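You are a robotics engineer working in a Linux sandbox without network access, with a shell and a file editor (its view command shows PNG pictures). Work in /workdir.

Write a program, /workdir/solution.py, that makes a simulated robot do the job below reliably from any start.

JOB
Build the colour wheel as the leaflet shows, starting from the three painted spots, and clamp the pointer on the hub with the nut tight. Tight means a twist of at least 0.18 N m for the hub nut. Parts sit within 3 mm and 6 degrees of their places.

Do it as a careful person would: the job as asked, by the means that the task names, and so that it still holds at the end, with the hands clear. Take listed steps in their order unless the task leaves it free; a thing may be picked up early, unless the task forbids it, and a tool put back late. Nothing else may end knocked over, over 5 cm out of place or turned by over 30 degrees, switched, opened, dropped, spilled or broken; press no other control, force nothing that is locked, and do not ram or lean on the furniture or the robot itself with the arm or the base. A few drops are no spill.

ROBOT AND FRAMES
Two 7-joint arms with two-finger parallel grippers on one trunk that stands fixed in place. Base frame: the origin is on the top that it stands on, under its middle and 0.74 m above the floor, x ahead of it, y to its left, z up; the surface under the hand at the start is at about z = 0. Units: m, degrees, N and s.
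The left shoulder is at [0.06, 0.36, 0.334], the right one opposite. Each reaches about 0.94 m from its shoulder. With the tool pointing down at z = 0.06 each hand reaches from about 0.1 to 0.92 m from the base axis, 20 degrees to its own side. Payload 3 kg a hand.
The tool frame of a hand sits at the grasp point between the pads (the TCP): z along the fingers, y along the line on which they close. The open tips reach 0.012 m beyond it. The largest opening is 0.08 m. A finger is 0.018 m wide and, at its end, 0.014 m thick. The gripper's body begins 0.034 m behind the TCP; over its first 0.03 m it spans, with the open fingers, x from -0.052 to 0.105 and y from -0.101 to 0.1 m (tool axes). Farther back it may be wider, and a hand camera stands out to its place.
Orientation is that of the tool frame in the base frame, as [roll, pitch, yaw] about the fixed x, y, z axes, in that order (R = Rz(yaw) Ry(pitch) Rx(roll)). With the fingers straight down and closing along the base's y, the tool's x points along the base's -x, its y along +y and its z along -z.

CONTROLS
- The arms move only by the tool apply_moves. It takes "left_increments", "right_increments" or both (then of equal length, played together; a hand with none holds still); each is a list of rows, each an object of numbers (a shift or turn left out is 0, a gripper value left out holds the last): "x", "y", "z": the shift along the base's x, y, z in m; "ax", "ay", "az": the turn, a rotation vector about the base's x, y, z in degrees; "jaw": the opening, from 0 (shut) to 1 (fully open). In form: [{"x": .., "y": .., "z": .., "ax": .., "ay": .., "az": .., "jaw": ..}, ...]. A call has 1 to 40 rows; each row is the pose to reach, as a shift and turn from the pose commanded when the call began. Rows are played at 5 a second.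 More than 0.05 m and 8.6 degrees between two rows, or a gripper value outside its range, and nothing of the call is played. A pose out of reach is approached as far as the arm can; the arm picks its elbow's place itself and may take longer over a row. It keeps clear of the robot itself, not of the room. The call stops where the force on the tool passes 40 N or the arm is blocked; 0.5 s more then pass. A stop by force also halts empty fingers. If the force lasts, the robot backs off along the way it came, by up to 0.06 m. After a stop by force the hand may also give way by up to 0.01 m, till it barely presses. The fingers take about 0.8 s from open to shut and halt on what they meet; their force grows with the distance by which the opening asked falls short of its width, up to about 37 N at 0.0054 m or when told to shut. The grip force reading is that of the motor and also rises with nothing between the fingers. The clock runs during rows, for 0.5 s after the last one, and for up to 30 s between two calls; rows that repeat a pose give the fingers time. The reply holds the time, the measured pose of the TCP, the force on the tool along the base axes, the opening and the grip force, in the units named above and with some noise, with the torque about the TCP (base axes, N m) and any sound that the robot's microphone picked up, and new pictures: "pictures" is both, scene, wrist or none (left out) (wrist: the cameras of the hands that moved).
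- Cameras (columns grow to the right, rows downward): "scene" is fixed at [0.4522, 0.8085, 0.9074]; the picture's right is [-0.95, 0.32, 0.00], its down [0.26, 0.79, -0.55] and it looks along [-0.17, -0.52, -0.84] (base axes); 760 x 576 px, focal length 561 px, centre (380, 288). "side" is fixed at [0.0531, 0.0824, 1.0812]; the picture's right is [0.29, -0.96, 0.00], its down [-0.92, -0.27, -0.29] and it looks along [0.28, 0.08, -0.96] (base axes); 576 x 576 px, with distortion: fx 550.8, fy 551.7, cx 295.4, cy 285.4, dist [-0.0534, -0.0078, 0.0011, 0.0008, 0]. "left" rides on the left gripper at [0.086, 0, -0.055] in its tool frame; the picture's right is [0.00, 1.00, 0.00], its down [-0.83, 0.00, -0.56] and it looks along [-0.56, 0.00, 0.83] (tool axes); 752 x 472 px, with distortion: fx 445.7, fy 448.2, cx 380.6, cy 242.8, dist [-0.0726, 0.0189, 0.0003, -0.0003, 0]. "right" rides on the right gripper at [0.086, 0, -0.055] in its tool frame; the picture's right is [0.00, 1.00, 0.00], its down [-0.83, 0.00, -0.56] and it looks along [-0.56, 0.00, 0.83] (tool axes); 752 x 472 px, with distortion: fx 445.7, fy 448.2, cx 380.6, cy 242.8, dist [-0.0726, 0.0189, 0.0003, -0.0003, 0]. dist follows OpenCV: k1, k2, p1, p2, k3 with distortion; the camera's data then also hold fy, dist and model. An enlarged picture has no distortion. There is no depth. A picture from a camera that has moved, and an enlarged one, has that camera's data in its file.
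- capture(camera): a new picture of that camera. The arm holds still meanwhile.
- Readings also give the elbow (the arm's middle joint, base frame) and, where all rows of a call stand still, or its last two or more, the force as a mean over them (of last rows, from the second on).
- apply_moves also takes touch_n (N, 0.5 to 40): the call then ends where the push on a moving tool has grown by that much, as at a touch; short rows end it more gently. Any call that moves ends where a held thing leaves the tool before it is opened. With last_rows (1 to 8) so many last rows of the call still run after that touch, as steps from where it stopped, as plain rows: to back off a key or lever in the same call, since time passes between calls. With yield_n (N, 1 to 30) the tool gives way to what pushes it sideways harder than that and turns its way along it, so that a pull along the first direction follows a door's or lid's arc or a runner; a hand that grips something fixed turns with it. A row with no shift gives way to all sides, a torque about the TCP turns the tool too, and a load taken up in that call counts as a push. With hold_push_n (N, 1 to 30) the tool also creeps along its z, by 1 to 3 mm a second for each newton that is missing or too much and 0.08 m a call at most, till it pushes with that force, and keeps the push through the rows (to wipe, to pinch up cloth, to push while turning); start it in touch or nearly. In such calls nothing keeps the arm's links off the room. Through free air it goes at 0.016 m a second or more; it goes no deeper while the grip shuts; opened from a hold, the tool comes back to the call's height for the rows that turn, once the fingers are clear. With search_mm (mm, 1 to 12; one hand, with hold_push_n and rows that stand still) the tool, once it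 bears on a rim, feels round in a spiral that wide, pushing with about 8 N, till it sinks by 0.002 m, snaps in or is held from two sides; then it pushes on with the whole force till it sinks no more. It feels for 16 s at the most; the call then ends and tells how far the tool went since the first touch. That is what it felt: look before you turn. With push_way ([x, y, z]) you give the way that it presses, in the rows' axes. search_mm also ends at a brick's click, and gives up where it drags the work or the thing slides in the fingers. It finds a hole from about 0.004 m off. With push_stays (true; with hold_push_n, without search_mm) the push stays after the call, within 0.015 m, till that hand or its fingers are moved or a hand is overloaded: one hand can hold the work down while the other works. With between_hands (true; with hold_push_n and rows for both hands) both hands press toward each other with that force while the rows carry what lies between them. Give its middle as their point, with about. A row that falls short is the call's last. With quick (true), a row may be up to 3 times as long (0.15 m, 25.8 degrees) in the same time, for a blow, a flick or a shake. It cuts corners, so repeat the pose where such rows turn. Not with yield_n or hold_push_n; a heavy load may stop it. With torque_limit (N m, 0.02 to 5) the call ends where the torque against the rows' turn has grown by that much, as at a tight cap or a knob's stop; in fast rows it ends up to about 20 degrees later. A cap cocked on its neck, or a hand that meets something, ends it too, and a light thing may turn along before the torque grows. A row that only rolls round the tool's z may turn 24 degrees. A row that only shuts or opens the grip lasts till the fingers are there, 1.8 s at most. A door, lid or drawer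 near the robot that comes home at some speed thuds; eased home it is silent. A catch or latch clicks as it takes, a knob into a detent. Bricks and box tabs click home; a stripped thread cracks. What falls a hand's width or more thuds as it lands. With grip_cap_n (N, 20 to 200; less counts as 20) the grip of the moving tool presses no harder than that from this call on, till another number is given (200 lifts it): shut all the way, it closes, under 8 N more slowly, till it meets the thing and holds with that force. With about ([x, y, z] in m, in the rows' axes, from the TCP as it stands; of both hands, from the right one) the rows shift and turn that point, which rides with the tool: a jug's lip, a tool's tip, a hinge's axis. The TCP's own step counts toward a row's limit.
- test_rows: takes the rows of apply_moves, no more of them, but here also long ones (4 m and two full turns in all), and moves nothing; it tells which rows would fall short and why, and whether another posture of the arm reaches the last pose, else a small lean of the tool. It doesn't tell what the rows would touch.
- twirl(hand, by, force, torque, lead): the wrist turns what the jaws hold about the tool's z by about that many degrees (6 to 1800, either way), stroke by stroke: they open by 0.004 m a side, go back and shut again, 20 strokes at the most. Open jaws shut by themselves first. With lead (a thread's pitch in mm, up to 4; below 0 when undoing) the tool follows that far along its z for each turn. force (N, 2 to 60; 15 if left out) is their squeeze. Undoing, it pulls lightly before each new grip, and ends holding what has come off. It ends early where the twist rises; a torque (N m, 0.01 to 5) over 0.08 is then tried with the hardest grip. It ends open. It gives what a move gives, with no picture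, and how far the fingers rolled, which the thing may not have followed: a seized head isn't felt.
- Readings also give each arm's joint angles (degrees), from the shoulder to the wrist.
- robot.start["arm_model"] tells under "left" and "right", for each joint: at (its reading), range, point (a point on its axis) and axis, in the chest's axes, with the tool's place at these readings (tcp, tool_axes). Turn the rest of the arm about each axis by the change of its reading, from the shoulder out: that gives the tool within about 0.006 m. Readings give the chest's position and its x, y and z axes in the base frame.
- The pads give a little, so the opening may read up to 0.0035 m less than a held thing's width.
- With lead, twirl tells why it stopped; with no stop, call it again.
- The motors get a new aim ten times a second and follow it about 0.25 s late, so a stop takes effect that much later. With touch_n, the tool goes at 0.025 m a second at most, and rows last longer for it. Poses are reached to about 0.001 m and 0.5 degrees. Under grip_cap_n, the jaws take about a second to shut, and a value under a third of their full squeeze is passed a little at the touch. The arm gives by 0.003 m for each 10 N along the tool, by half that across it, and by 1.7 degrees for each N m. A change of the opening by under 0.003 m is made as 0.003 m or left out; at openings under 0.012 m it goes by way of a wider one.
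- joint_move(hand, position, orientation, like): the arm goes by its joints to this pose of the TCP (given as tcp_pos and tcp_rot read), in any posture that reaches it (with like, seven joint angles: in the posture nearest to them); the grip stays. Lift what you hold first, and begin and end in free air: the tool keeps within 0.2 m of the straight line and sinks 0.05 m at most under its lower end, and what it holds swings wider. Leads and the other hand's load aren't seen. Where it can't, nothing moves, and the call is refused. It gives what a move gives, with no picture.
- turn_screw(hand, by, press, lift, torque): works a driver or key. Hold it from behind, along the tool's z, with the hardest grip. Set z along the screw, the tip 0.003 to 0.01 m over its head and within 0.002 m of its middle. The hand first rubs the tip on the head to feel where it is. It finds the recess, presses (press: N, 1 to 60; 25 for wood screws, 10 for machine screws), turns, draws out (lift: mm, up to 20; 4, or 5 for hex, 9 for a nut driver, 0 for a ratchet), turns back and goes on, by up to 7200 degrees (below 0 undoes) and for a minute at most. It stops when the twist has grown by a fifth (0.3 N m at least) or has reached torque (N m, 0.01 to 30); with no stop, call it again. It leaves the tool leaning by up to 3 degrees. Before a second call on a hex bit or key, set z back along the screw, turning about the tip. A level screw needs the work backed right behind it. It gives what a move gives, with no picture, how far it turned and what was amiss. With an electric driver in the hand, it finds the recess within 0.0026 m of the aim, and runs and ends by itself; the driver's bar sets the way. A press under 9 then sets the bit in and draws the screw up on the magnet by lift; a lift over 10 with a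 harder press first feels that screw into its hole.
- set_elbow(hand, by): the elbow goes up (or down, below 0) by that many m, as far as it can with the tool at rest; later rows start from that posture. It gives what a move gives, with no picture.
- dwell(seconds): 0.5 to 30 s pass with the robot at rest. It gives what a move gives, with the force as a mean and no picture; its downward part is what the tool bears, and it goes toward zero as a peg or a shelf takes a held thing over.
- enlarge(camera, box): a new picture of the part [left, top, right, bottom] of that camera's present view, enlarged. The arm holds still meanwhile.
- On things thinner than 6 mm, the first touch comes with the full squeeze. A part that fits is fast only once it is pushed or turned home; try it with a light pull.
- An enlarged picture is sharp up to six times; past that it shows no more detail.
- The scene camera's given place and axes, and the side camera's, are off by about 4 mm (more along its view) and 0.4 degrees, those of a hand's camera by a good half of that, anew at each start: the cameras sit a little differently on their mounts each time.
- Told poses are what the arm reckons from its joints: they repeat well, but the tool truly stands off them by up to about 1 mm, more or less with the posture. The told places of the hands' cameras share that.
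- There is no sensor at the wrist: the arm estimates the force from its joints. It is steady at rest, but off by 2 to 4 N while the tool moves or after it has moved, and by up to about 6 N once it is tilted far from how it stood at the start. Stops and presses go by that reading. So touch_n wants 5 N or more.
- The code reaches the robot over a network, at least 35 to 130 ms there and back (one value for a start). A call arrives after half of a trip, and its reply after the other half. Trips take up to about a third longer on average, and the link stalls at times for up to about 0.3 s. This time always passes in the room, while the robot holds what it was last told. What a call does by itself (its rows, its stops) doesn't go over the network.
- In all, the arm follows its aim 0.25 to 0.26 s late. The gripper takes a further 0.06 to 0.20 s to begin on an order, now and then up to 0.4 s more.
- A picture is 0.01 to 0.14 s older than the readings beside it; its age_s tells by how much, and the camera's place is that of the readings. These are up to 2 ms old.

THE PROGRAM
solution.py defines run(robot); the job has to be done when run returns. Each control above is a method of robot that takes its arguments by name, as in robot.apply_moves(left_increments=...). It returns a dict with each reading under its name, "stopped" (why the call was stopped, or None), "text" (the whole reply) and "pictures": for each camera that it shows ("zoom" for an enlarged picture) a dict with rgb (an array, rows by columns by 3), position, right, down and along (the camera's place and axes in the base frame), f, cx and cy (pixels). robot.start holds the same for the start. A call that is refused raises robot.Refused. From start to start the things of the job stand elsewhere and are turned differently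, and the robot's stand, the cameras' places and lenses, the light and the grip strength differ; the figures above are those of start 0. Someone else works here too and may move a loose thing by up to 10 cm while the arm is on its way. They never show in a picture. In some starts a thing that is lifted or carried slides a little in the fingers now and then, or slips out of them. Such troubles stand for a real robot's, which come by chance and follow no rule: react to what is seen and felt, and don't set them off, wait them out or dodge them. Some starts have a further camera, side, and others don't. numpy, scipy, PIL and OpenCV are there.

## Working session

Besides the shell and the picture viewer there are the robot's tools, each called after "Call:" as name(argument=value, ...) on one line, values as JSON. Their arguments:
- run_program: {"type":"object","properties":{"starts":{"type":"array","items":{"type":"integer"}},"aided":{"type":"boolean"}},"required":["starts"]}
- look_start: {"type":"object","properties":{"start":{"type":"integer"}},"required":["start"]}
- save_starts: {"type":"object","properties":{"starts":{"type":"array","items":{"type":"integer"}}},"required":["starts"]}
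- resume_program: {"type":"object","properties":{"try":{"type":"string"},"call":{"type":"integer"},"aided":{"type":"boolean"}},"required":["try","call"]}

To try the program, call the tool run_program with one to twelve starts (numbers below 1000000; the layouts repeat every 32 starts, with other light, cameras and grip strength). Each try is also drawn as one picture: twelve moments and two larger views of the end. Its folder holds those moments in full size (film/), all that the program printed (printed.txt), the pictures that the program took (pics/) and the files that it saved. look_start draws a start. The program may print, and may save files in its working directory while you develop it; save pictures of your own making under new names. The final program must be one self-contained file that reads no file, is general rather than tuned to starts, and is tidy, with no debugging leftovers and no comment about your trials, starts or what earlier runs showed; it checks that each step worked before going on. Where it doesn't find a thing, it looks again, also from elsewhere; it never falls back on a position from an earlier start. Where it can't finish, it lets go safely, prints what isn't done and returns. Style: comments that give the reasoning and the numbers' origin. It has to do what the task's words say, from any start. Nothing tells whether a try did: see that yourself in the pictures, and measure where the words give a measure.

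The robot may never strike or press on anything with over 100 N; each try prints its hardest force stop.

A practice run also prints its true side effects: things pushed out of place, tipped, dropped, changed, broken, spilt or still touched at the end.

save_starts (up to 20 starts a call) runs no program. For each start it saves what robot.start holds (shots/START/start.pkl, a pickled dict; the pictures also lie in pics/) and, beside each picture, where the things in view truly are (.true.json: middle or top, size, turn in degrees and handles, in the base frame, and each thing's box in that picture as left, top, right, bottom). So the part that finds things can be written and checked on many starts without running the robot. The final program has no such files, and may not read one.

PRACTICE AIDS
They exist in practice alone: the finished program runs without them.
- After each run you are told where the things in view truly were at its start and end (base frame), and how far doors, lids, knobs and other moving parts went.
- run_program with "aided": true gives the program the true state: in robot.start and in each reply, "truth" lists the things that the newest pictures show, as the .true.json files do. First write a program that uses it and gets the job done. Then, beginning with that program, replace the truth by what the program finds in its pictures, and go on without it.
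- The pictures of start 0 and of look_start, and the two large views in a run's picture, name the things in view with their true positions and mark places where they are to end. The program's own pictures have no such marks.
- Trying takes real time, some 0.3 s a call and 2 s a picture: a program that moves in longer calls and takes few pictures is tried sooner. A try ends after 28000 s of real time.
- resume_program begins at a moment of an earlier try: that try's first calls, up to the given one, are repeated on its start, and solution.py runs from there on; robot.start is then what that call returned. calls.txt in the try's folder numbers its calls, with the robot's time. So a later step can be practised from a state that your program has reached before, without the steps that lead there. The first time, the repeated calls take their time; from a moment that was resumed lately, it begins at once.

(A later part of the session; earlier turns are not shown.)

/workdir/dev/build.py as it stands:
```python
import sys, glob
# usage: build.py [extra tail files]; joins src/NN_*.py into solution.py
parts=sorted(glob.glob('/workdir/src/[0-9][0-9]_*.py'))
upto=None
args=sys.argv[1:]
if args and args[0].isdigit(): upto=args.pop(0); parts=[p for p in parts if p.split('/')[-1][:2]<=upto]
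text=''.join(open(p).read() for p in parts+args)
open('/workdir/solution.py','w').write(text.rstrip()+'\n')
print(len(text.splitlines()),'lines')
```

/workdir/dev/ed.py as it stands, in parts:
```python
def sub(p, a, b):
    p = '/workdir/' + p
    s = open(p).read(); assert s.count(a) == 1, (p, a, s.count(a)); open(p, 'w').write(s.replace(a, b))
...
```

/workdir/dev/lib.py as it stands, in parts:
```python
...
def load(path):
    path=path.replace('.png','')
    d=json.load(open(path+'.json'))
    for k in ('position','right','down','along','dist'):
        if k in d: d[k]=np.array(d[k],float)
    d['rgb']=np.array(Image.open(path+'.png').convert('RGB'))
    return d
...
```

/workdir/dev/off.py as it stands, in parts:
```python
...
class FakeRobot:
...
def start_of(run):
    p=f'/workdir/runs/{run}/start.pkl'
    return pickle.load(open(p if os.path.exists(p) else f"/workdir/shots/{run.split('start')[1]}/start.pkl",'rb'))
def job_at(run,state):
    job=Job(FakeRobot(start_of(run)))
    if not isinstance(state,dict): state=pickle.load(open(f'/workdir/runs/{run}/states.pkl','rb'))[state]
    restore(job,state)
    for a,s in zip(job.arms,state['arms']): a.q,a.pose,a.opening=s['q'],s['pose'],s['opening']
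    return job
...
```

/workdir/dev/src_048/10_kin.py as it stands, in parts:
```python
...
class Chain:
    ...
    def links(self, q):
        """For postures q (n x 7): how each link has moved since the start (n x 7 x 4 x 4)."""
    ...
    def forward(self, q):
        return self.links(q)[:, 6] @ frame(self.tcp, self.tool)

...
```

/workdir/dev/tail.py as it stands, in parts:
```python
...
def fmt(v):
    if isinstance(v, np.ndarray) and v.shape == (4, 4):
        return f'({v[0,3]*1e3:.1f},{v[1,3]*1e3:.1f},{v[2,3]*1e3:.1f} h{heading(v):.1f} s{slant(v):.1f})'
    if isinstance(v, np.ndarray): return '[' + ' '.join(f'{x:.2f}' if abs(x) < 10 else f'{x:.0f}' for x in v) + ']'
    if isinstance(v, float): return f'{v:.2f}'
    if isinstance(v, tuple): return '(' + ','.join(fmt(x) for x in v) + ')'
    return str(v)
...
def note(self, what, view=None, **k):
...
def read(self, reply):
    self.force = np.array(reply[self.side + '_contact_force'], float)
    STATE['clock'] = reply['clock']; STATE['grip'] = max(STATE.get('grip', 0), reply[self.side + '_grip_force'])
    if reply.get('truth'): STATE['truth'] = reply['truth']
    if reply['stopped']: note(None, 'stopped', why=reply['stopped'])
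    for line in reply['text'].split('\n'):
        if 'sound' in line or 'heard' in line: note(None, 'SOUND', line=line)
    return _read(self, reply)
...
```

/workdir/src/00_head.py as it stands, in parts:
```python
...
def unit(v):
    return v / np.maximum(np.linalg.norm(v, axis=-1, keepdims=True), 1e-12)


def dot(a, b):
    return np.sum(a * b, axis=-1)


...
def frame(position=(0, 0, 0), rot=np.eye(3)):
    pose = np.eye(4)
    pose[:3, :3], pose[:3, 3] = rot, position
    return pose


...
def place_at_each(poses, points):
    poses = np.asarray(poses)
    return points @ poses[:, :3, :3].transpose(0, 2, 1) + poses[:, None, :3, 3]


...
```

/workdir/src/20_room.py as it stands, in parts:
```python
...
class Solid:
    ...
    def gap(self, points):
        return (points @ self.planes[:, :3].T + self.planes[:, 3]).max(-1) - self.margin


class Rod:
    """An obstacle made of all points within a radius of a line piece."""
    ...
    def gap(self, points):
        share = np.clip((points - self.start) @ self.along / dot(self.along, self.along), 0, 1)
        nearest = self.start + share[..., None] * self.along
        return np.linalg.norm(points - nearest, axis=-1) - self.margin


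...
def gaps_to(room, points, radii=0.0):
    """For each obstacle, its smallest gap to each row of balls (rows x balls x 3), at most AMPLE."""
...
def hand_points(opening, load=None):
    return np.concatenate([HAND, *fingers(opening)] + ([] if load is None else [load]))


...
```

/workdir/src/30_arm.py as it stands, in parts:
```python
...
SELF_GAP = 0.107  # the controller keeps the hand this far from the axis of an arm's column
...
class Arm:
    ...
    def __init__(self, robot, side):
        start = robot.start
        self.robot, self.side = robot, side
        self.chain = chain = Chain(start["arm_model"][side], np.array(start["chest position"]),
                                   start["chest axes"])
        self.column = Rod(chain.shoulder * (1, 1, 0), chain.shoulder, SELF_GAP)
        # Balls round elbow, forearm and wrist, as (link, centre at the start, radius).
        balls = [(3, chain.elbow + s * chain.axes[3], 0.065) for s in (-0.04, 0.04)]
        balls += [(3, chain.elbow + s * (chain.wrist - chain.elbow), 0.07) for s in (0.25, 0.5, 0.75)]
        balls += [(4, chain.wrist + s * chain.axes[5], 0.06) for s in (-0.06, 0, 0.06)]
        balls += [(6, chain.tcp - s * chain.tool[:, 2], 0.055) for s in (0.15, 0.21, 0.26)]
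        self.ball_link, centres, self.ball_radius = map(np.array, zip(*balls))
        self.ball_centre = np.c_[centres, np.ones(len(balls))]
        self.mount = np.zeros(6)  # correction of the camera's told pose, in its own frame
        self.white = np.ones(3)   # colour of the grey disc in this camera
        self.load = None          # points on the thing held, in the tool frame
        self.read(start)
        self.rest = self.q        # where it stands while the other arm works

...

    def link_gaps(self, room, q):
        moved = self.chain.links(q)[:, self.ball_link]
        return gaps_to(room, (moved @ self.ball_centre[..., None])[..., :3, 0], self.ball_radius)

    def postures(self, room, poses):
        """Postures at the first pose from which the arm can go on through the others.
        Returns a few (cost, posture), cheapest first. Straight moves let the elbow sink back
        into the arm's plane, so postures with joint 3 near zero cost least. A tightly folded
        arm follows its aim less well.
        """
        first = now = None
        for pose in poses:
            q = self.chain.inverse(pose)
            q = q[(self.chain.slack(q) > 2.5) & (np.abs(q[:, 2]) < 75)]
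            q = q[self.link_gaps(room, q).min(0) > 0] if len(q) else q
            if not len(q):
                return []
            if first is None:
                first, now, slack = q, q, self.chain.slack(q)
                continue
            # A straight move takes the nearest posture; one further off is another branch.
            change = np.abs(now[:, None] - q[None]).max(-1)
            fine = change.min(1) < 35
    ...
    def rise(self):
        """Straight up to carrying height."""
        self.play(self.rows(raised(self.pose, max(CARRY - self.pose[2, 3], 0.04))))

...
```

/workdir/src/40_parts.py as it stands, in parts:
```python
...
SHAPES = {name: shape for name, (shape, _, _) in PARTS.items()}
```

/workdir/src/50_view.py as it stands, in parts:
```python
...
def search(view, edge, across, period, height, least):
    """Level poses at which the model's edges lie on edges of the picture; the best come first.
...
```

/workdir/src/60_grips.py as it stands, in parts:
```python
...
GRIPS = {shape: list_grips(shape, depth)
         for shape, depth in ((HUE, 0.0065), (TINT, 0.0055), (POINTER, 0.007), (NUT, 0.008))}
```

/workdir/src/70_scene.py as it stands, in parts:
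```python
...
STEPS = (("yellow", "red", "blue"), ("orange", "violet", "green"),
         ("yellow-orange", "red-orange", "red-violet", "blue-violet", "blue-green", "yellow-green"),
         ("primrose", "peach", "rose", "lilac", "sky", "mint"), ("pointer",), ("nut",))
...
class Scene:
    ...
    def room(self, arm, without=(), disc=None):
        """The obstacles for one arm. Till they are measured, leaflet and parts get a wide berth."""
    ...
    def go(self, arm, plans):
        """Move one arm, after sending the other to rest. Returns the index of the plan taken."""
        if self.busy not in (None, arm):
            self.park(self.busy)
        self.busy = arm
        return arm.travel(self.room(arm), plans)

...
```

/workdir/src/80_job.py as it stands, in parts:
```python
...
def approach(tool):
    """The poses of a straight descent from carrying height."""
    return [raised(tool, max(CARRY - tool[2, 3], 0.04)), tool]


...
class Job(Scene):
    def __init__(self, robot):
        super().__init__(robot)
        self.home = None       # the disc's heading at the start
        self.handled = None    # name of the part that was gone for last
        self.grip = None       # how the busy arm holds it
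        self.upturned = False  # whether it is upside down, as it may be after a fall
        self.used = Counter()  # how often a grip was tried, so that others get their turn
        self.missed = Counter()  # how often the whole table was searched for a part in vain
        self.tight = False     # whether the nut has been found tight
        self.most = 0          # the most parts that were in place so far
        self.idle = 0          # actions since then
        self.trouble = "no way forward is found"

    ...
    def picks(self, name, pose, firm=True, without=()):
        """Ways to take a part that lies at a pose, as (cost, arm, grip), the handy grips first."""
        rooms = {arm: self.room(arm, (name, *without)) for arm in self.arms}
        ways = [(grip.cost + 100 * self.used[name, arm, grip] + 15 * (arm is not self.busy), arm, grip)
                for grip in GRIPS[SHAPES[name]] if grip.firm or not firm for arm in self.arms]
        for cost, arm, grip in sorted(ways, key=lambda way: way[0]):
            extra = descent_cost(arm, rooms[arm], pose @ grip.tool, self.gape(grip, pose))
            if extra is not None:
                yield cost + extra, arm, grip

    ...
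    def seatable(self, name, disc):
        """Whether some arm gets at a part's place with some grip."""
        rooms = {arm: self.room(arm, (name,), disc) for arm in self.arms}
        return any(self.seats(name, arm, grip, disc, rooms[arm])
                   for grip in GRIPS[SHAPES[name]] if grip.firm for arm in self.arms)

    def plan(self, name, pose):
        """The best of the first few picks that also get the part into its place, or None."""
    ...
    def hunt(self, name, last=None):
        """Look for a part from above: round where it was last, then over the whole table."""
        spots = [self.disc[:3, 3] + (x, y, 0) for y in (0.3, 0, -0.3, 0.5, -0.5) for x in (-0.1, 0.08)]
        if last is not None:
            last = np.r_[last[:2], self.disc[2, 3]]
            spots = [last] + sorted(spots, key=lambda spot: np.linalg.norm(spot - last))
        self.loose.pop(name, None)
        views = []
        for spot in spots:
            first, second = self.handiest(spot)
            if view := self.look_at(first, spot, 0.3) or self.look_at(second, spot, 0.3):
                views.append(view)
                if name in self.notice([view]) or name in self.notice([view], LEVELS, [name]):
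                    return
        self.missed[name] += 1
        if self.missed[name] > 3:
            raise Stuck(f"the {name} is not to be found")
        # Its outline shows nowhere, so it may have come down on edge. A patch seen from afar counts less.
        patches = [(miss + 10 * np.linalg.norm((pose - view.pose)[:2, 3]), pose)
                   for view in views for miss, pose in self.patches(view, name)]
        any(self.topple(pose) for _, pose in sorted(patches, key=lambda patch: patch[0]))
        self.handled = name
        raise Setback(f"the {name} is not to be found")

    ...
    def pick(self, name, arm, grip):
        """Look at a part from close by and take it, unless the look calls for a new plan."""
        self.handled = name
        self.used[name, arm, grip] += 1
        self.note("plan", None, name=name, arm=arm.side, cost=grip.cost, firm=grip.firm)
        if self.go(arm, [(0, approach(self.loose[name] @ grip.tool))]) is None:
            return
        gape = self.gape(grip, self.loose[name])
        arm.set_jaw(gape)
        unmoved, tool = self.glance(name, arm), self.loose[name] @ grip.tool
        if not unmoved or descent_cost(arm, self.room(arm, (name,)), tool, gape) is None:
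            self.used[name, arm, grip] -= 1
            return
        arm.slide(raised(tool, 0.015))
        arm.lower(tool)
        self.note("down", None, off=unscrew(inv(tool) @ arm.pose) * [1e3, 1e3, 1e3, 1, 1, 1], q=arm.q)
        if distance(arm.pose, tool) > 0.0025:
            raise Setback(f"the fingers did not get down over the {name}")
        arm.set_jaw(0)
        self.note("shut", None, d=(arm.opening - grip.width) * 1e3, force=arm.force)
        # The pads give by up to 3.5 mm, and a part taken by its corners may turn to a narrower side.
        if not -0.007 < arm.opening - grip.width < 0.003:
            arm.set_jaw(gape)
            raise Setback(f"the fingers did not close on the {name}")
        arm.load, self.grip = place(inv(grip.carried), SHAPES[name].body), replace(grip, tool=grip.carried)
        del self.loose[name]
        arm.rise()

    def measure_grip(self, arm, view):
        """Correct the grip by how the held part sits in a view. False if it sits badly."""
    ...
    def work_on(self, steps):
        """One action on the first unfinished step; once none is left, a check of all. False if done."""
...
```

```bash
cd /workdir && cat dev/off.py; cat dev/t30.py | head -50; cat runs/049_start1045/pics/285_left.json
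```

```text
"""offline helpers: load the sources and logged views/states"""
import glob, pickle, types, sys, time, os
import numpy as np
from PIL import Image
np.set_printoptions(precision=2,suppress=True,linewidth=200)
for _p in sorted(glob.glob('/workdir/src/[0-9][0-9]_*.py')): exec(compile(open(_p).read(),_p,'exec'))
_t=open('/workdir/dev/tail.py').read(); exec(_t[_t.index('def fmt('):_t.index('def note(')].replace('copy.deepcopy','__import__("copy").deepcopy'))
def _note(self,what,view=None,**k):
    if VERBOSE: print('   ',what,' '.join(f'{a}={fmt(b)}' for a,b in k.items()))
VERBOSE=False
Scene.note=Arm.note=_note
class FakeRobot:
    class Refused(Exception): pass
    def __init__(s,start): s.start=start
def start_of(run):
    p=f'/workdir/runs/{run}/start.pkl'
    return pickle.load(open(p if os.path.exists(p) else f"/workdir/shots/{run.split('start')[1]}/start.pkl",'rb'))
def job_at(run,state):
    job=Job(FakeRobot(start_of(run)))
    if not isinstance(state,dict): state=pickle.load(open(f'/workdir/runs/{run}/states.pkl','rb'))[state]
    restore(job,state)
    for a,s in zip(job.arms,state['arms']): a.q,a.pose,a.opening=s['q'],s['pose'],s['opening']
    return job
def log_of(run): return pickle.load(open(f'/workdir/runs/{run}/log.pkl','rb'))
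def view_of(run,e):
    job=job_at(run,e['state']); arm=job.arms[e['side']=='right']; arm.pose,arm.opening=e['pose'],e['opening']
    v=View(arm,dict(e['pic'],rgb=cv2.imdecode(e['pic']['png'],1))); v.entry=e; v.tag=e['tag']
    return job,v
def save(p,im): Image.fromarray(np.clip(im,0,255).astype(np.uint8)).save(p)
def montage(p,ims,cols,sc=1):
    ims=[cv2.resize(np.clip(i,0,255).astype(np.uint8),None,fx=sc,fy=sc,interpolation=cv2.INTER_AREA if sc<1 else cv2.INTER_CUBIC) for i in ims]
    h=max(i.shape[0] for i in ims); w=max(i.shape[1] for i in ims); M=np.zeros((-(-len(ims)//cols)*h,cols*w,3),np.uint8)
    for k,i in enumerate(ims): M[k//cols*h:k//cols*h+i.shape[0],k%cols*w:k%cols*w+i.shape[1]]=i if i.ndim==3 else i[...,None]
    save(p,M)
def draw(v,sets,box=None,sc=2):
    """sets: list of (pixels, colour)"""
    x0,y0,x1,y1=box or (0,0,*v.size); im=cv2.resize(v.rgb[y0:y1,x0:x1].astype(np.uint8),None,fx=sc,fy=sc,interpolation=cv2.INTER_CUBIC)
    for px,c in sets:
        for p in px: cv2.circle(im,tuple(np.round(((p-(x0,y0)+.5)*sc-.5)*16).astype(int).tolist()),20,c,-1,cv2.LINE_AA,4)
    return im
exec(open('dev/off.py').read())
import sys
for run in sys.argv[1:]:
    S=pickle.load(open(f'runs/{run}/states.pkl','rb')); print(run,sorted(S)[-4:])
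    for n in sorted(S)[-2:]:
        job=job_at(run,n); arm=job.busy
        print(n,arm.side,arm.q,fmt(arm.pose),arm.load is not None,job.grip.firm)
        room=job.room(arm); name=job.handled
        hand=place_at_each([arm.pose],hand_points(arm.opening,arm.load))
        print(' gaps hand',gaps_to(room,hand)[:,0]*1e3); print(' links',arm.link_gaps(room,arm.q)[:,0]*1e3)
        seats=job.seats(name,arm,job.grip,job.disc,room); print(' seats',[c for c,_ in seats])
        for c,goal in seats:
            for cost,q in arm.postures(room,approach(job.disc@goal@job.grip.tool)):
                t=time.time(); w=arm.route(room,arm.q,q); print('  ',cost,q,w and len(w),time.time()-t)
        poses=list(itertools.islice((p for p in job.free_spots(name) if descent_cost(arm,room,p@job.grip.tool,job.grip.width+JAW_PLAY) is not None),40))
        for p in poses[:40:4]:
            for cost,q in arm.postures(room,approach(p@job.grip.tool)):
                t=time.time(); w=arm.route(room,arm.q,q); print('  put',fmt(p),round(cost),q,w and len(w),round(time.time()-t,1))
{"position": [0.3937, 0.3774, 0.1368], "right": [0.8785, 0.4775, -0.0066], "down": [0.3928, -0.7146, 0.5788], "along": [0.2718, -0.5112, -0.8154], "f": 445.7, "cx": 380.6, "cy": 242.8, "fy": 448.2, "dist": [-0.0726, 0.0189, 0.0003, -0.0003, 0], "model": "radial", "age_s": 0.025}
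```

```bash
cd /workdir && cat > dev/t40.py <<'E'
exec(open('dev/off.py').read())
run='050_start1045'
S=pickle.load(open(f'runs/{run}/states.pkl','rb')); print([n for n in sorted(S) if 200<n<270])
n=max(k for k in S if k<238)
job=job_at(run,n); print(n, len(job.seated), fmt(job.disc), job.busy.side, job.busy.q)
d0=job.disc.copy()
for dx,dy in ((0,0),(.001,0),(0,-.001),(.001,-.001),(.002,-.002)):
    job.disc=frame((dx,dy,0))@d0
    ok=job.seatable('blue-violet',job.disc); print(dx,dy,ok)
    if ok:
        job.used.clear()
        for k in range(6):
            p=job.plan('blue-violet',job.loose['blue-violet'])
            if not p: print('no plan'); break
            cost,arm,grip=p; job.used['blue-violet',arm,grip]+=1
            tool=job.loose['blue-violet']@grip.tool
            print('  ',round(cost),arm.side,grip.cost,fmt(tool),[(round(c),fmt(q)) for c,q in arm.postures(job.room(arm),approach(tool))])
        break
E
python3 dev/t40.py
```

```text
[204, 215, 222, 231, 243, 251, 255, 263]
231 11 (341.4,248.6,17.3 h-0.8 s0.1) left [  4.6   5.3   4.2 160.1   2.8  13.9 -55.2]
0 0 False
0.001 0 True
   340 left 108.0 (225.4,532.0,24.6 h-90.7 s20.7) [(154, '[56 20 -70 165 153 -2.94 -76]'), (168, '[-108 -12 58 171 -125 2.92 -196]')]
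   353 left 108.0 (225.4,532.0,24.6 h89.3 s20.7) [(167, '[-108 -12 58 171 -125 2.91 -16]'), (170, '[58 21 -68 166 145 -2.05 116]')]
   440 left 108.0 (225.4,532.0,24.6 h-90.7 s20.7) [(154, '[56 20 -70 165 153 -2.94 -76]'), (168, '[-108 -12 58 171 -125 2.92 -196]')]
   453 left 108.0 (225.4,532.0,24.6 h89.3 s20.7) [(167, '[-108 -12 58 171 -125 2.91 -16]'), (170, '[58 21 -68 166 145 -2.05 116]')]
   540 left 108.0 (225.4,532.0,24.6 h-90.7 s20.7) [(154, '[56 20 -70 165 153 -2.94 -76]'), (168, '[-108 -12 58 171 -125 2.92 -196]')]
   553 left 108.0 (225.4,532.0,24.6 h89.3 s20.7) [(167, '[-108 -12 58 171 -125 2.91 -16]'), (170, '[58 21 -68 166 145 -2.05 116]')]
```

```bash
cd /workdir && cat > dev/t41.py <<'E'
import glob,re,numpy as np
np.set_printoptions(precision=0,suppress=True,linewidth=200)
ref=[];ok=[]
for f in glob.glob('runs/04[068]_*/notes.txt')+glob.glob('runs/03[6-9]_*/notes.txt')+glob.glob('runs/04[1-5]_*/notes.txt'):
    L=open(f).read().split('\n'); last=''
    for l in L:
        w=l.split(' ')
        if len(w)<4: continue
        if w[3]=='plan': last=' '.join(w[4:7])
        if w[3]=='refused':
            a,b=[np.array(x.split(),float) for x in re.findall(r'\[([^\]]*)\]',l)]; ref.append((f.split('/')[1],w[0],last,a,b))
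        if w[3] in('down','in'):
            ok.append(np.array(re.search(r' q=\[([^\]]*)\]',l).group(1).split(),float))
print(len(ref),len(ok))
seen=set()
for r in ref:
    k=(r[0],tuple((r[4]/5).round()))
    if k in seen: continue
    seen.add(k); print(*r)
ok=np.array(ok)
print('reached with |q3|>45:'); print(ok[np.abs(ok[:,2])>45])
print('q4>168', (ok[:,3]>168).sum()); x=ok[(ok[:,3]>160)&(np.abs(ok[:,4])>100)]; print(len(x)); print(x[:25])
E
python3 dev/t41.py | cut -c1-190 | head -110
```

```text
53 3143
048_start4 295 name=blue-violet arm=left cost=30.00 [-140.    4.   59.  164. -151.   -6.   95.] [-148.    5.   67.  165. -154.   -8.   96.]
048_start4 299 name=blue-violet arm=left cost=30.00 [   9.   -8.  -58.  170.  123.   -6. -150.] [  16.  -12.  -65.  171.  125.   -8. -152.]
048_start4 303 name=blue-violet arm=left cost=30.00 [ 20. -14. -74. 169. 123. -10.  15.] [ 16. -12. -65. 171. 125.  -8.  28.]
048_start4 306 name=blue-violet arm=left cost=30.00 [-141.    4.   58.  166. -143.   -8.  -87.] [-148.    5.   67.  165. -154.   -8.  -84.]
048_start4 306 name=blue-violet arm=left cost=54.00 [-141.    4.   58.  166. -143.   -8.  -87.] [-142.    5.   62.  165. -153.   -8.  -84.]
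048_start4 309 name=blue-violet arm=left cost=54.00 [ 11.  -9. -58. 171. 116.  -6.  35.] [ 19. -12. -66. 171. 123.  -8.  32.]
048_start4 309 name=blue-violet arm=left cost=45.00 [ 11.  -9. -58. 171. 116.  -6.  35.] [  4. -12. -59. 171. 136.  -3.  10.]
048_start4 311 name=blue-violet arm=left cost=45.00 [   6.   -7.  -49.  170.  127.   -1. -126.] [   4.  -12.  -59.  171.  136.   -3. -170.]
048_start4 315 name=blue-violet arm=left cost=54.00 [-141.    4.   58.  166. -138.   -8.   78.] [-142.    5.   62.  165. -153.   -8.   96.]
048_start4 318 name=blue-violet arm=left cost=54.00 [  13.   -9.  -60.  171.  117.   -6. -141.] [  19.  -12.  -66.  171.  123.   -8. -148.]
048_start4 318 name=blue-violet arm=left cost=54.00 [  13.   -9.  -60.  171.  117.   -6. -141.] [  14.  -12.  -65.  171.  129.   -8. -158.]
048_start4 322 name=blue-violet arm=left cost=54.00 [-149.    6.   66.  167. -132.   -7.   73.] [-155.    5.   71.  166. -154.   -8.   94.]
048_start4 328 name=blue-violet arm=left cost=54.00 [-140.    6.   63.  164. -152.   -8.  -33.] [-155.    5.   71.  166. -154.   -8.  -86.]
048_start4 331 name=blue-violet arm=left cost=54.00 [  5.  -7. -55. 170. 122.  -6.  24.] [ 14. -12. -65. 171. 129.  -8.  22.]
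048_start4 331 name=blue-violet arm=left cost=69.00 [  5.  -7. -55. 170. 122.  -6.  24.] [  4. -11. -57. 171. 133.  -2.  16.]
048_start4 334 name=blue-violet arm=left cost=69.00 [   3.  -11.  -59.  172.  111.   -3. -126.] [   4.  -11.  -57.  171.  133.   -2. -164.]
038_start4 399 name=blue-violet arm=left cost=30.00 [-141.    4.   61.  164. -149.   -4.   95.] [-149.    5.   67.  165. -154.   -8.   96.]
038_start4 403 name=blue-violet arm=left cost=30.00 [  12.  -10.  -62.  169.  125.   -7. -153.] [  16.  -12.  -65.  171.  125.   -8. -152.]
038_start4 407 name=blue-violet arm=left cost=30.00 [ 30. -11. -78. 167. 130.  -8.  11.] [ 16. -12. -65. 171. 125.  -8.  28.]
038_start4 411 name=blue-violet arm=left cost=30.00 [-138.    5.   55.  166. -143.   -8.  -88.] [-149.    5.   67.  165. -154.   -8.  -84.]
038_start4 412 name=blue-violet arm=left cost=54.00 [-140.    5.   58.  166. -144.   -8.  -88.] [-143.    5.   62.  165. -153.   -8.  -84.]
038_start4 417 name=blue-violet arm=left cost=54.00 [ 13. -11. -60. 172. 115.  -7.  33.] [ 19. -12. -66. 171. 123.  -8.  32.]
038_start4 417 name=blue-violet arm=left cost=45.00 [ 13. -11. -60. 172. 115.  -7.  33.] [  3. -12. -59. 171. 136.  -3.  10.]
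038_start4 420 name=blue-violet arm=left cost=45.00 [  12.   -6.  -53.  169.  128.   -2. -116.] [   3.  -12.  -59.  171.  137.   -3. -170.]
038_start4 423 name=blue-violet arm=left cost=54.00 [-142.    5.   58.  167. -136.   -8.   77.] [-142.    5.   62.  165. -153.   -8.   96.]
038_start4 428 name=blue-violet arm=left cost=54.00 [  14.  -10.  -64.  169.  127.   -7. -154.] [  19.  -12.  -66.  171.  123.   -8. -148.]
038_start4 428 name=blue-violet arm=left cost=54.00 [  14.  -10.  -64.  169.  127.   -7. -154.] [  14.  -12.  -65.  171.  129.   -8. -158.]
038_start4 432 name=blue-violet arm=left cost=54.00 [-139.    4.   56.  167. -133.   -8.   73.] [-155.    5.   71.  166. -154.   -8.   94.]
038_start4 434 name=blue-violet arm=left cost=54.00 [-148.    8.   65.  162. -165.  -10.  -35.] [-155.    5.   71.  166. -154.   -8.  -86.]
038_start4 439 name=blue-violet arm=left cost=54.00 [  5. -11. -56. 171. 118.  -6.  23.] [ 14. -12. -65. 171. 129.  -8.  22.]
038_start4 439 name=blue-violet arm=left cost=69.00 [  5. -11. -56. 171. 118.  -6.  23.] [  4. -11. -57. 171. 133.  -2.  16.]
038_start4 443 name=blue-violet arm=left cost=69.00 [   8.  -12.  -60.  172.  114.   -4. -114.] [   4.  -11.  -57.  171.  133.   -2. -164.]
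037_start4 363 name=blue-violet arm=left cost=30.00 [-142.    4.   61.  164. -149.   -5.   93.] [-148.    5.   66.  165. -153.   -8.   94.]
037_start4 366 name=blue-violet arm=left cost=30.00 [  10.  -11.  -60.  172.  114.   -7. -142.] [  19.  -11.  -69.  170.  130.   -8. -158.]
037_start4 371 name=blue-violet arm=left cost=30.00 [-146.    6.   64.  165. -141.   -7.  -93.] [-148.    5.   66.  165. -153.   -8.  -86.]
037_start4 376 name=blue-violet arm=left cost=30.00 [ 16. -10. -71. 169. 123.  -6.  24.] [ 19. -11. -70. 170. 132.  -8.  20.]
037_start4 380 name=blue-violet arm=left cost=54.00 [-139.    5.   56.  166. -141.   -8.   84.] [-141.    5.   62.  164. -154.   -8.   98.]
037_start4 385 name=blue-violet arm=left cost=54.00 [  10.  -10.  -57.  172.  116.   -6. -140.] [  22.  -11.  -70.  170.  128.   -8. -154.]
039_start21 279 name=blue-violet arm=left cost=108.00 [ 55.  19. -66. 166. 139.  -1. -68.] [ 56.  20. -70. 165. 153.  -3. -76.]
039_start21 283 name=blue-violet arm=left cost=108.00 [-100.  -11.   50.  171. -122.    4. -187.] [-111.  -13.   61.  171. -126.    2. -194.]
039_start21 285 name=blue-violet arm=left cost=108.00 [ -97.  -10.   47.  171. -122.    5. -140.] [-111.  -13.   61.  171. -126.    2.  -14.]
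039_start21 290 name=blue-violet arm=left cost=108.00 [ 54.  20. -66. 166. 138.  -2. 112.] [ 58.  21. -68. 166. 145.  -2. 116.]
039_start21 325 name=blue-violet arm=left cost=108.00 [ -95.   -9.   47.  171. -110.    6. -164.] [-105.  -10.   58.  170. -108.    4. -156.]
reached with |q3|>45:
[[  33.   80.   61.   64.  -49.   80. -124.]
 [ -16.   23.   46.  157.  136.  -10.  -48.]
 [  95.   38.  -57.  155. -136.  -24.   88.]
 [  32.   38.  -48.  158.  139.   11.  -58.]
 [  84.   58.  -53.  108.   61.   59. -103.]
 [  36.   66.   49.   83.  -44.   62. -117.]
 [  35.   80.   62.   67.  -66.   69. -115.]
 [ -33.   32.   49.  149.  145.  -22.  -92.]
 [  38.   73.   52.   71.  -58.   62.   77.]
 [  45.   81.   54.   50.  -45.   78. -126.]
 [  34.   64.   48.   83.  -53.   56. -206.]
 [  32.   38.  -48.  158.  140.   11.  -59.]]
q4>168 9
62
[[ -26.   21.  -13.  164. -132.   -8.  -42.]
 [  58.   19.  -16.  163.  131.   -6.  -18.]
 [ -99.   19.   24.  164. -144.    4.  -50.]
 [   2.   21.   11.  164. -145.   -4.  -37.]
 [ -50.   13.   -8.  162.  148.   16.   24.]
 [   2.   21.   10.  164. -140.   -4.  -43.]
 [ -56.   12.   -5.  164.  152.   23.   16.]
 [ -36.   22.  -27.  163. -133.  -12.  -74.]
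 [  81.   19.  -32.  164.  123.    1.  -32.]
 [-102.   24.   40.  164. -138.    9. -114.]
 [ -28.   22.   16.  161.  131.  -11.   37.]
 [-123.   22.   36.  163. -145.    6.   79.]
 [   3.   18.  -16.  162. -136.  -11.  -25.]
 [-105.   20.   28.  164. -143.    5.  -53.]
 [-107.   20.   32.  168. -145.    7.  -75.]
 [ -18.   22.   24.  161.  134.  -12.   48.]
 [ -19.   23.   25.  161.  132.  -12.   50.]
 [  -6.   19.  -20.  161. -138.  -13.  -28.]
 [ -25.   22.  -13.  163. -136.   -9.  -36.]
 [  76.   21.  -33.  161.  128.    2.  -53.]
 [ -16.   20.   24.  165.  132.  -10.   56.]
 [   9.   22.  -18.  161.  132.   -4.  -17.]
 [-106.   20.   32.  168. -142.    8. -104.]
 [ -55.   12.   -3.  163.  131.   20.    5.]
 [-105.   19.   32.  168. -144.    7.  -75.]]
```

```bash
cd /workdir && cat > dev/t42.py <<'E'
exec(open('dev/off.py').read())
import re
np.set_printoptions(precision=0,suppress=True,linewidth=200)
job=Job(FakeRobot(start_of('050_start1045'))); arm=job.arms[0]; ch=arm.chain
ref=[];ok=[];near=[]
for f in glob.glob('runs/04[0-8]_*/notes.txt')+glob.glob('runs/03[6-9]_*/notes.txt'):
    for l in open(f).read().split('\n'):
        w=l.split(' ')
        if len(w)<4: continue
        if w[3]=='refused':
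            a,b=[np.array(x.split(),float) for x in re.findall(r'\[([^\]]*)\]',l)]; ref.append(b); near.append(a)
    p=f.replace('notes.txt','log.pkl')
    for l in open(f).read().split('\n'):
        w=l.split(' ')
        if len(w)>3 and w[3] in('down','in'): ok.append(np.array(re.search(r' q=\[([^\]]*)\]',l).group(1).split(),float))
ref,near,ok=map(np.array,(ref,near,ok)); ok=ok[ok[:,3]>150]
def feats(q):
    M=ch.links(q)
    c=(M[:,arm.ball_link]@arm.ball_centre[...,None])[...,:3,0]
    g=arm.column.gap(c)-arm.ball_radius+SELF_GAP
    wrist=(M[:,4]@np.r_[ch.wrist,1])[:,:3]
    axle=M[:,0,:3,:3]@ch.axes[1]
    return np.c_[g[:,2:]*1e3, np.linalg.norm(wrist-ch.shoulder,axis=1)*1e3, wrist[:,2]*1e3, np.abs(dot(unit(wrist-ch.shoulder),axle))*100]
for name,q in (('refused',ref),('stuck at',near),('ok',ok)):
    F=feats(q); print(name,len(q)); 
    for p in (0,2,10,50,90,100): print('  ',p,np.percentile(F,p,0))
print(arm.ball_radius, ch.low, ch.high)
pickle.dump((ref,near,ok),open('dev/fold.pkl','wb'))
E
python3 dev/t42.py
```

```text
refused 53
   0 [183. 133. 123. 120. 168. 123. 128. 118. 109. 230. 266.  82.]
   2 [183. 133. 123. 126. 168. 123. 129. 119. 110. 230. 266.  82.]
   10 [183. 133. 123. 126. 168. 125. 132. 123. 114. 230. 272.  84.]
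   50 [183. 133. 123. 211. 168. 170. 139. 131. 125. 230. 304.  88.]
   90 [192. 153. 153. 230. 200. 232. 147. 135. 128. 264. 310.  93.]
   100 [193. 156. 158. 231. 206. 237. 180. 167. 158. 269. 310.  94.]
stuck at 53
   0 [182. 130. 118. 115. 162. 110. 142. 135. 128. 224. 263.  68.]
   2 [182. 130. 118. 122. 162. 111. 143. 135. 129. 224. 263.  69.]
   10 [182. 130. 119. 124. 163. 113. 147. 138. 131. 225. 266.  74.]
   50 [186. 139. 133. 216. 179. 148. 154. 143. 135. 241. 303.  84.]
   90 [192. 153. 153. 234. 199. 239. 159. 146. 139. 264. 311.  91.]
   100 [196. 163. 168. 238. 218. 243. 229. 213. 201. 281. 312.  97.]
ok 1342
   0 [181. 126. 109.  68. 111.  81. 112. 108. 105. 218. 189.   0.]
   2 [187. 143. 138. 158. 167. 159. 138. 139. 144. 247. 206.   0.]
   10 [190. 149. 148. 179. 186. 180. 165. 169. 171. 258. 219.   1.]
   50 [202. 176. 188. 226. 225. 227. 284. 284. 284. 303. 234.   5.]
   90 [210. 193. 212. 278. 258. 274. 341. 341. 341. 331. 244.  41.]
   100 [213. 200. 222. 316. 276. 320. 363. 362. 361. 341. 276.  84.]
[0. 0. 0. 0. 0. 0. 0. 0. 0. 0. 0.] [-164.  -99. -164.    6. -164.  -33. -209.] [164.  99. 164. 174. 164. 179. 119.]
```

```bash
cd /workdir && cat > dev/t43.py <<'E'
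exec(open('dev/off.py').read())
np.set_printoptions(precision=0,suppress=True,linewidth=200)
job=Job(FakeRobot(start_of('050_start1045'))); arm=job.arms[0]; ch=arm.chain
ref,near,ok=pickle.load(open('dev/fold.pkl','rb'))
def segd(p,a,b):
    s=np.clip(dot(p-a,b-a)/dot(b-a,b-a),0,1); return np.linalg.norm(p-a-s[...,None]*(b-a),axis=-1)
def feats(q):
    M=ch.links(q); T=ch.forward(q)
    c=(M[:,arm.ball_link]@arm.ball_centre[...,None])[...,:3,0]
    hand=place_at_each(T,hand_points(0.05))
    axle=(M[:,0,:3,:3]@ch.axes[1])[:,None]
    out={}
    for h in (0.045,0.08):
        a,b=ch.shoulder-h*axle,ch.shoulder+h*axle
        out[f'wrist-axle{h}']=segd(c[:,5:8],a,b).min(1); out[f'flange-axle{h}']=segd(c[:,8:],a,b).min(1); out[f'hand-axle{h}']=segd(hand,a,b).min(1)
    out['flange-col']=arm.column.gap(c[:,8:]).min(1)+SELF_GAP; out['hand-col']=arm.column.gap(hand).min(1)+SELF_GAP
    out['flange-sh']=np.linalg.norm(c[:,8:]-ch.shoulder,axis=2).min(1)
    return out
for k in feats(ref):
    print(k.ljust(18),*[(n,np.percentile(feats(q)[k]*1e3,[0,2,10,50,90,100])) for n,q in (('ref',ref),('near',near),('ok',ok))])
F=feats(ok); i=np.argsort(F['flange-col'])[:14]
print(np.c_[ok[i],F['flange-col'][i]*1e3,F['flange-axle0.045'][i]*1e3,F['flange-axle0.08'][i]*1e3])
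E
python3 dev/t43.py
```

```text
wrist-axle0.045    ('ref', array([154., 154., 156., 167., 211., 219.])) ('near', array([145., 146., 150., 168., 203., 239.])) ('ok', array([175., 221., 242., 274., 320., 341.]))
flange-axle0.045   ('ref', array([120., 121., 126., 135., 139., 169.])) ('near', array([141., 141., 143., 145., 149., 217.])) ('ok', array([137., 182., 228., 339., 399., 418.]))
hand-axle0.045     ('ref', array([167., 167., 169., 176., 184., 197.])) ('near', array([167., 173., 175., 183., 202., 215.])) ('ok', array([201., 217., 237., 316., 364., 425.]))
wrist-axle0.08     ('ref', array([134., 134., 136., 153., 188., 198.])) ('near', array([128., 129., 134., 152., 186., 211.])) ('ok', array([175., 215., 237., 268., 318., 341.]))
flange-axle0.08    ('ref', array([ 87.,  88.,  92., 100., 106., 134.])) ('near', array([108., 109., 110., 113., 116., 188.])) ('ok', array([119., 170., 226., 339., 399., 418.]))
hand-axle0.08      ('ref', array([155., 155., 156., 164., 177., 183.])) ('near', array([156., 160., 161., 170., 185., 199.])) ('ok', array([195., 211., 233., 315., 363., 423.]))
flange-col         ('ref', array([164., 165., 169., 180., 183., 213.])) ('near', array([183., 184., 186., 190., 194., 256.])) ('ok', array([160., 185., 219., 338., 396., 416.]))
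hand-col           ('ref', array([119., 119., 121., 128., 130., 144.])) ('near', array([117., 118., 123., 137., 158., 195.])) ('ok', array([104., 111., 132., 244., 303., 360.]))
flange-sh          ('ref', array([164., 165., 169., 180., 183., 213.])) ('near', array([183., 184., 186., 190., 194., 256.])) ('ok', array([169., 205., 231., 341., 399., 418.]))
[[-107.   20.   32.  168. -145.    7.  -75.  160.  137.  119.]
 [-105.   19.   32.  168. -144.    7.  -75.  162.  138.  119.]
 [  98.   18.  -29.  167.  147.    6.   84.  164.  143.  127.]
 [-106.   20.   32.  168. -142.    8. -104.  164.  140.  121.]
 [-106.   19.   32.  168. -142.    7. -102.  165.  140.  121.]
 [-108.   20.   34.  168. -141.    8. -105.  166.  141.  120.]
 [  25.    9.    0.  166.  149.   20.    6.  167.  171.  171.]
 [ -58.   12.   -4.  164.  153.   23.   15.  171.  178.  177.]
 [ -56.   12.   -5.  164.  152.   23.   16.  172.  178.  177.]
 [   2.   21.   11.  164. -145.   -4.  -37.  173.  177.  173.]
 [   3.   21.   10.  164. -144.   -4.  -38.  174.  179.  175.]
 [ -16.   20.   24.  165.  132.  -10.   56.  178.  201.  201.]
 [ 108.   20.  -29.  166.  140.    6.   56.  178.  156.  138.]
 [ 108.   20.  -29.  166.  140.    6.   56.  178.  156.  138.]]
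```

```bash
cd /workdir && cat > dev/e1.py <<'E'
exec(open('/workdir/dev/ed.py').read())
sub('src/30_arm.py', '''        # Balls round elbow, forearm''', '''        # The shoulder's housing sticks out along joint 2, in the way of a wrist that is folded in.
        self.housing = Rod(*(chain.shoulder + s * chain.axes[1] for s in (-0.08, 0.08)), 0.06)
        # Balls round elbow, forearm''')
sub('src/30_arm.py', '''    def link_gaps(self, room, q):
        moved = self.chain.links(q)[:, self.ball_link]
        return gaps_to(room, (moved @ self.ball_centre[..., None])[..., :3, 0], self.ball_radius)
''', '''    def balls(self, q):
        return (self.chain.links(q)[:, self.ball_link] @ self.ball_centre[..., None])[..., :3, 0]

    def link_gaps(self, room, q):
        return gaps_to(room, self.balls(q), self.ball_radius)

    def clear(self, room, q):
        """Which postures keep off the room and the shoulder's housing, which turns with joint 1."""
        unturned = self.balls(np.c_[np.full(len(q), self.chain.at[0]), q[:, 1:]])
        return (self.link_gaps(room, q).min(0) > 0) & (self.housing.gap(unturned) > self.ball_radius).all(1)
''')
sub('src/30_arm.py', "q = q[self.link_gaps(room, q).min(0) > 0] if len(q) else q", "q = q[self.clear(room, q)] if len(q) else q")
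sub('src/80_job.py', '''        self.missed = Counter()''', '''        self.barred = set()    # picks that the arm could not get to, as things lie now
        self.missed = Counter()''')
sub('src/80_job.py', '''                for grip in GRIPS[SHAPES[name]] if grip.firm or not firm for arm in self.arms]
''', '''                for grip in GRIPS[SHAPES[name]] if grip.firm or not firm
                for arm in self.arms if (name, arm, grip) not in self.barred]
''')
sub('src/80_job.py', '''        if self.go(arm, [(0, approach(self.loose[name] @ grip.tool))]) is None:
            return
''', '''        if self.go(arm, [(0, approach(self.loose[name] @ grip.tool))]) is None:
            self.barred.add((name, arm, grip))
            self.note("barred", None, name=name)
            return
''')
sub('src/80_job.py', '''        del self.loose[name]
        arm.rise()
''', '''        del self.loose[name]
        self.barred.clear()
        arm.rise()
''')
sub('src/80_job.py', '''        self.loose.pop(name, None)
        views = []
''', '''        self.loose.pop(name, None)
        self.barred.clear()
        views = []
''')
E
python3 dev/e1.py && python3 dev/t40.py && cat > dev/t44.py <<'E'
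exec(open('dev/off.py').read())
job=Job(FakeRobot(start_of('050_start1045'))); arm=job.arms[0]
ref,near,ok=pickle.load(open('dev/fold.pkl','rb')); far=[Rod((5,5,5),(5,5,6),.1)]
print('refused kept',arm.clear(far,ref).sum(),'of',len(ref),' reached kept',arm.clear(far,ok).sum(),'of',len(ok), ref[arm.clear(far,ref)])
# what the planner does next in the two states that looped
class Done(Exception): pass
def say(what):
    def f(self,*a): print('   ->',what,*[getattr(x,'side',None) or getattr(x,'cost',None) or x for x in a if not isinstance(x,Grip)],[(g.cost,g.firm) for g in a if isinstance(g,Grip)]); raise Done
    return f
Job.pick,Job.turn_disc,Job.drag=say('pick'),say('turn'),say('drag')
for run,n,shift in (('050_start1045',231,(.001,0,0)),('048_start4',None,(0,0,0))):
    S=pickle.load(open(f'runs/{run}/states.pkl','rb')); n=n or max(k for k in S if k<295)
    job=job_at(run,n); job.disc=frame(shift)@job.disc
    print(run,n,len(job.seated))
    try: job.work_on(STEPS)
    except Done: pass
E
python3 dev/t44.py
```

```text
[204, 215, 222, 231, 243, 251, 255, 263]
231 11 (341.4,248.6,17.3 h-0.8 s0.1) left [  4.6   5.3   4.2 160.1   2.8  13.9 -55.2]
0 0 False
0.001 0 True
no plan
refused kept 1 of 53  reached kept 1342 of 1342 [[-105.    -10.     58.    170.   -108.      4.39 -156.  ]]
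050_start1045 231 11
   -> pick blue-violet left [(np.float64(0.0), np.True_)]
048_start4 290 11
   -> pick blue-violet left [(np.float64(78.0), np.True_)]
```

```bash
cd /workdir && python3 dev/final.py && cp solution.py dev/final_051.py && python3 dev/build.py dev/tail.py && cp -r src dev/src_051
```

```text
2036 lines; longest 110
2159 lines
```

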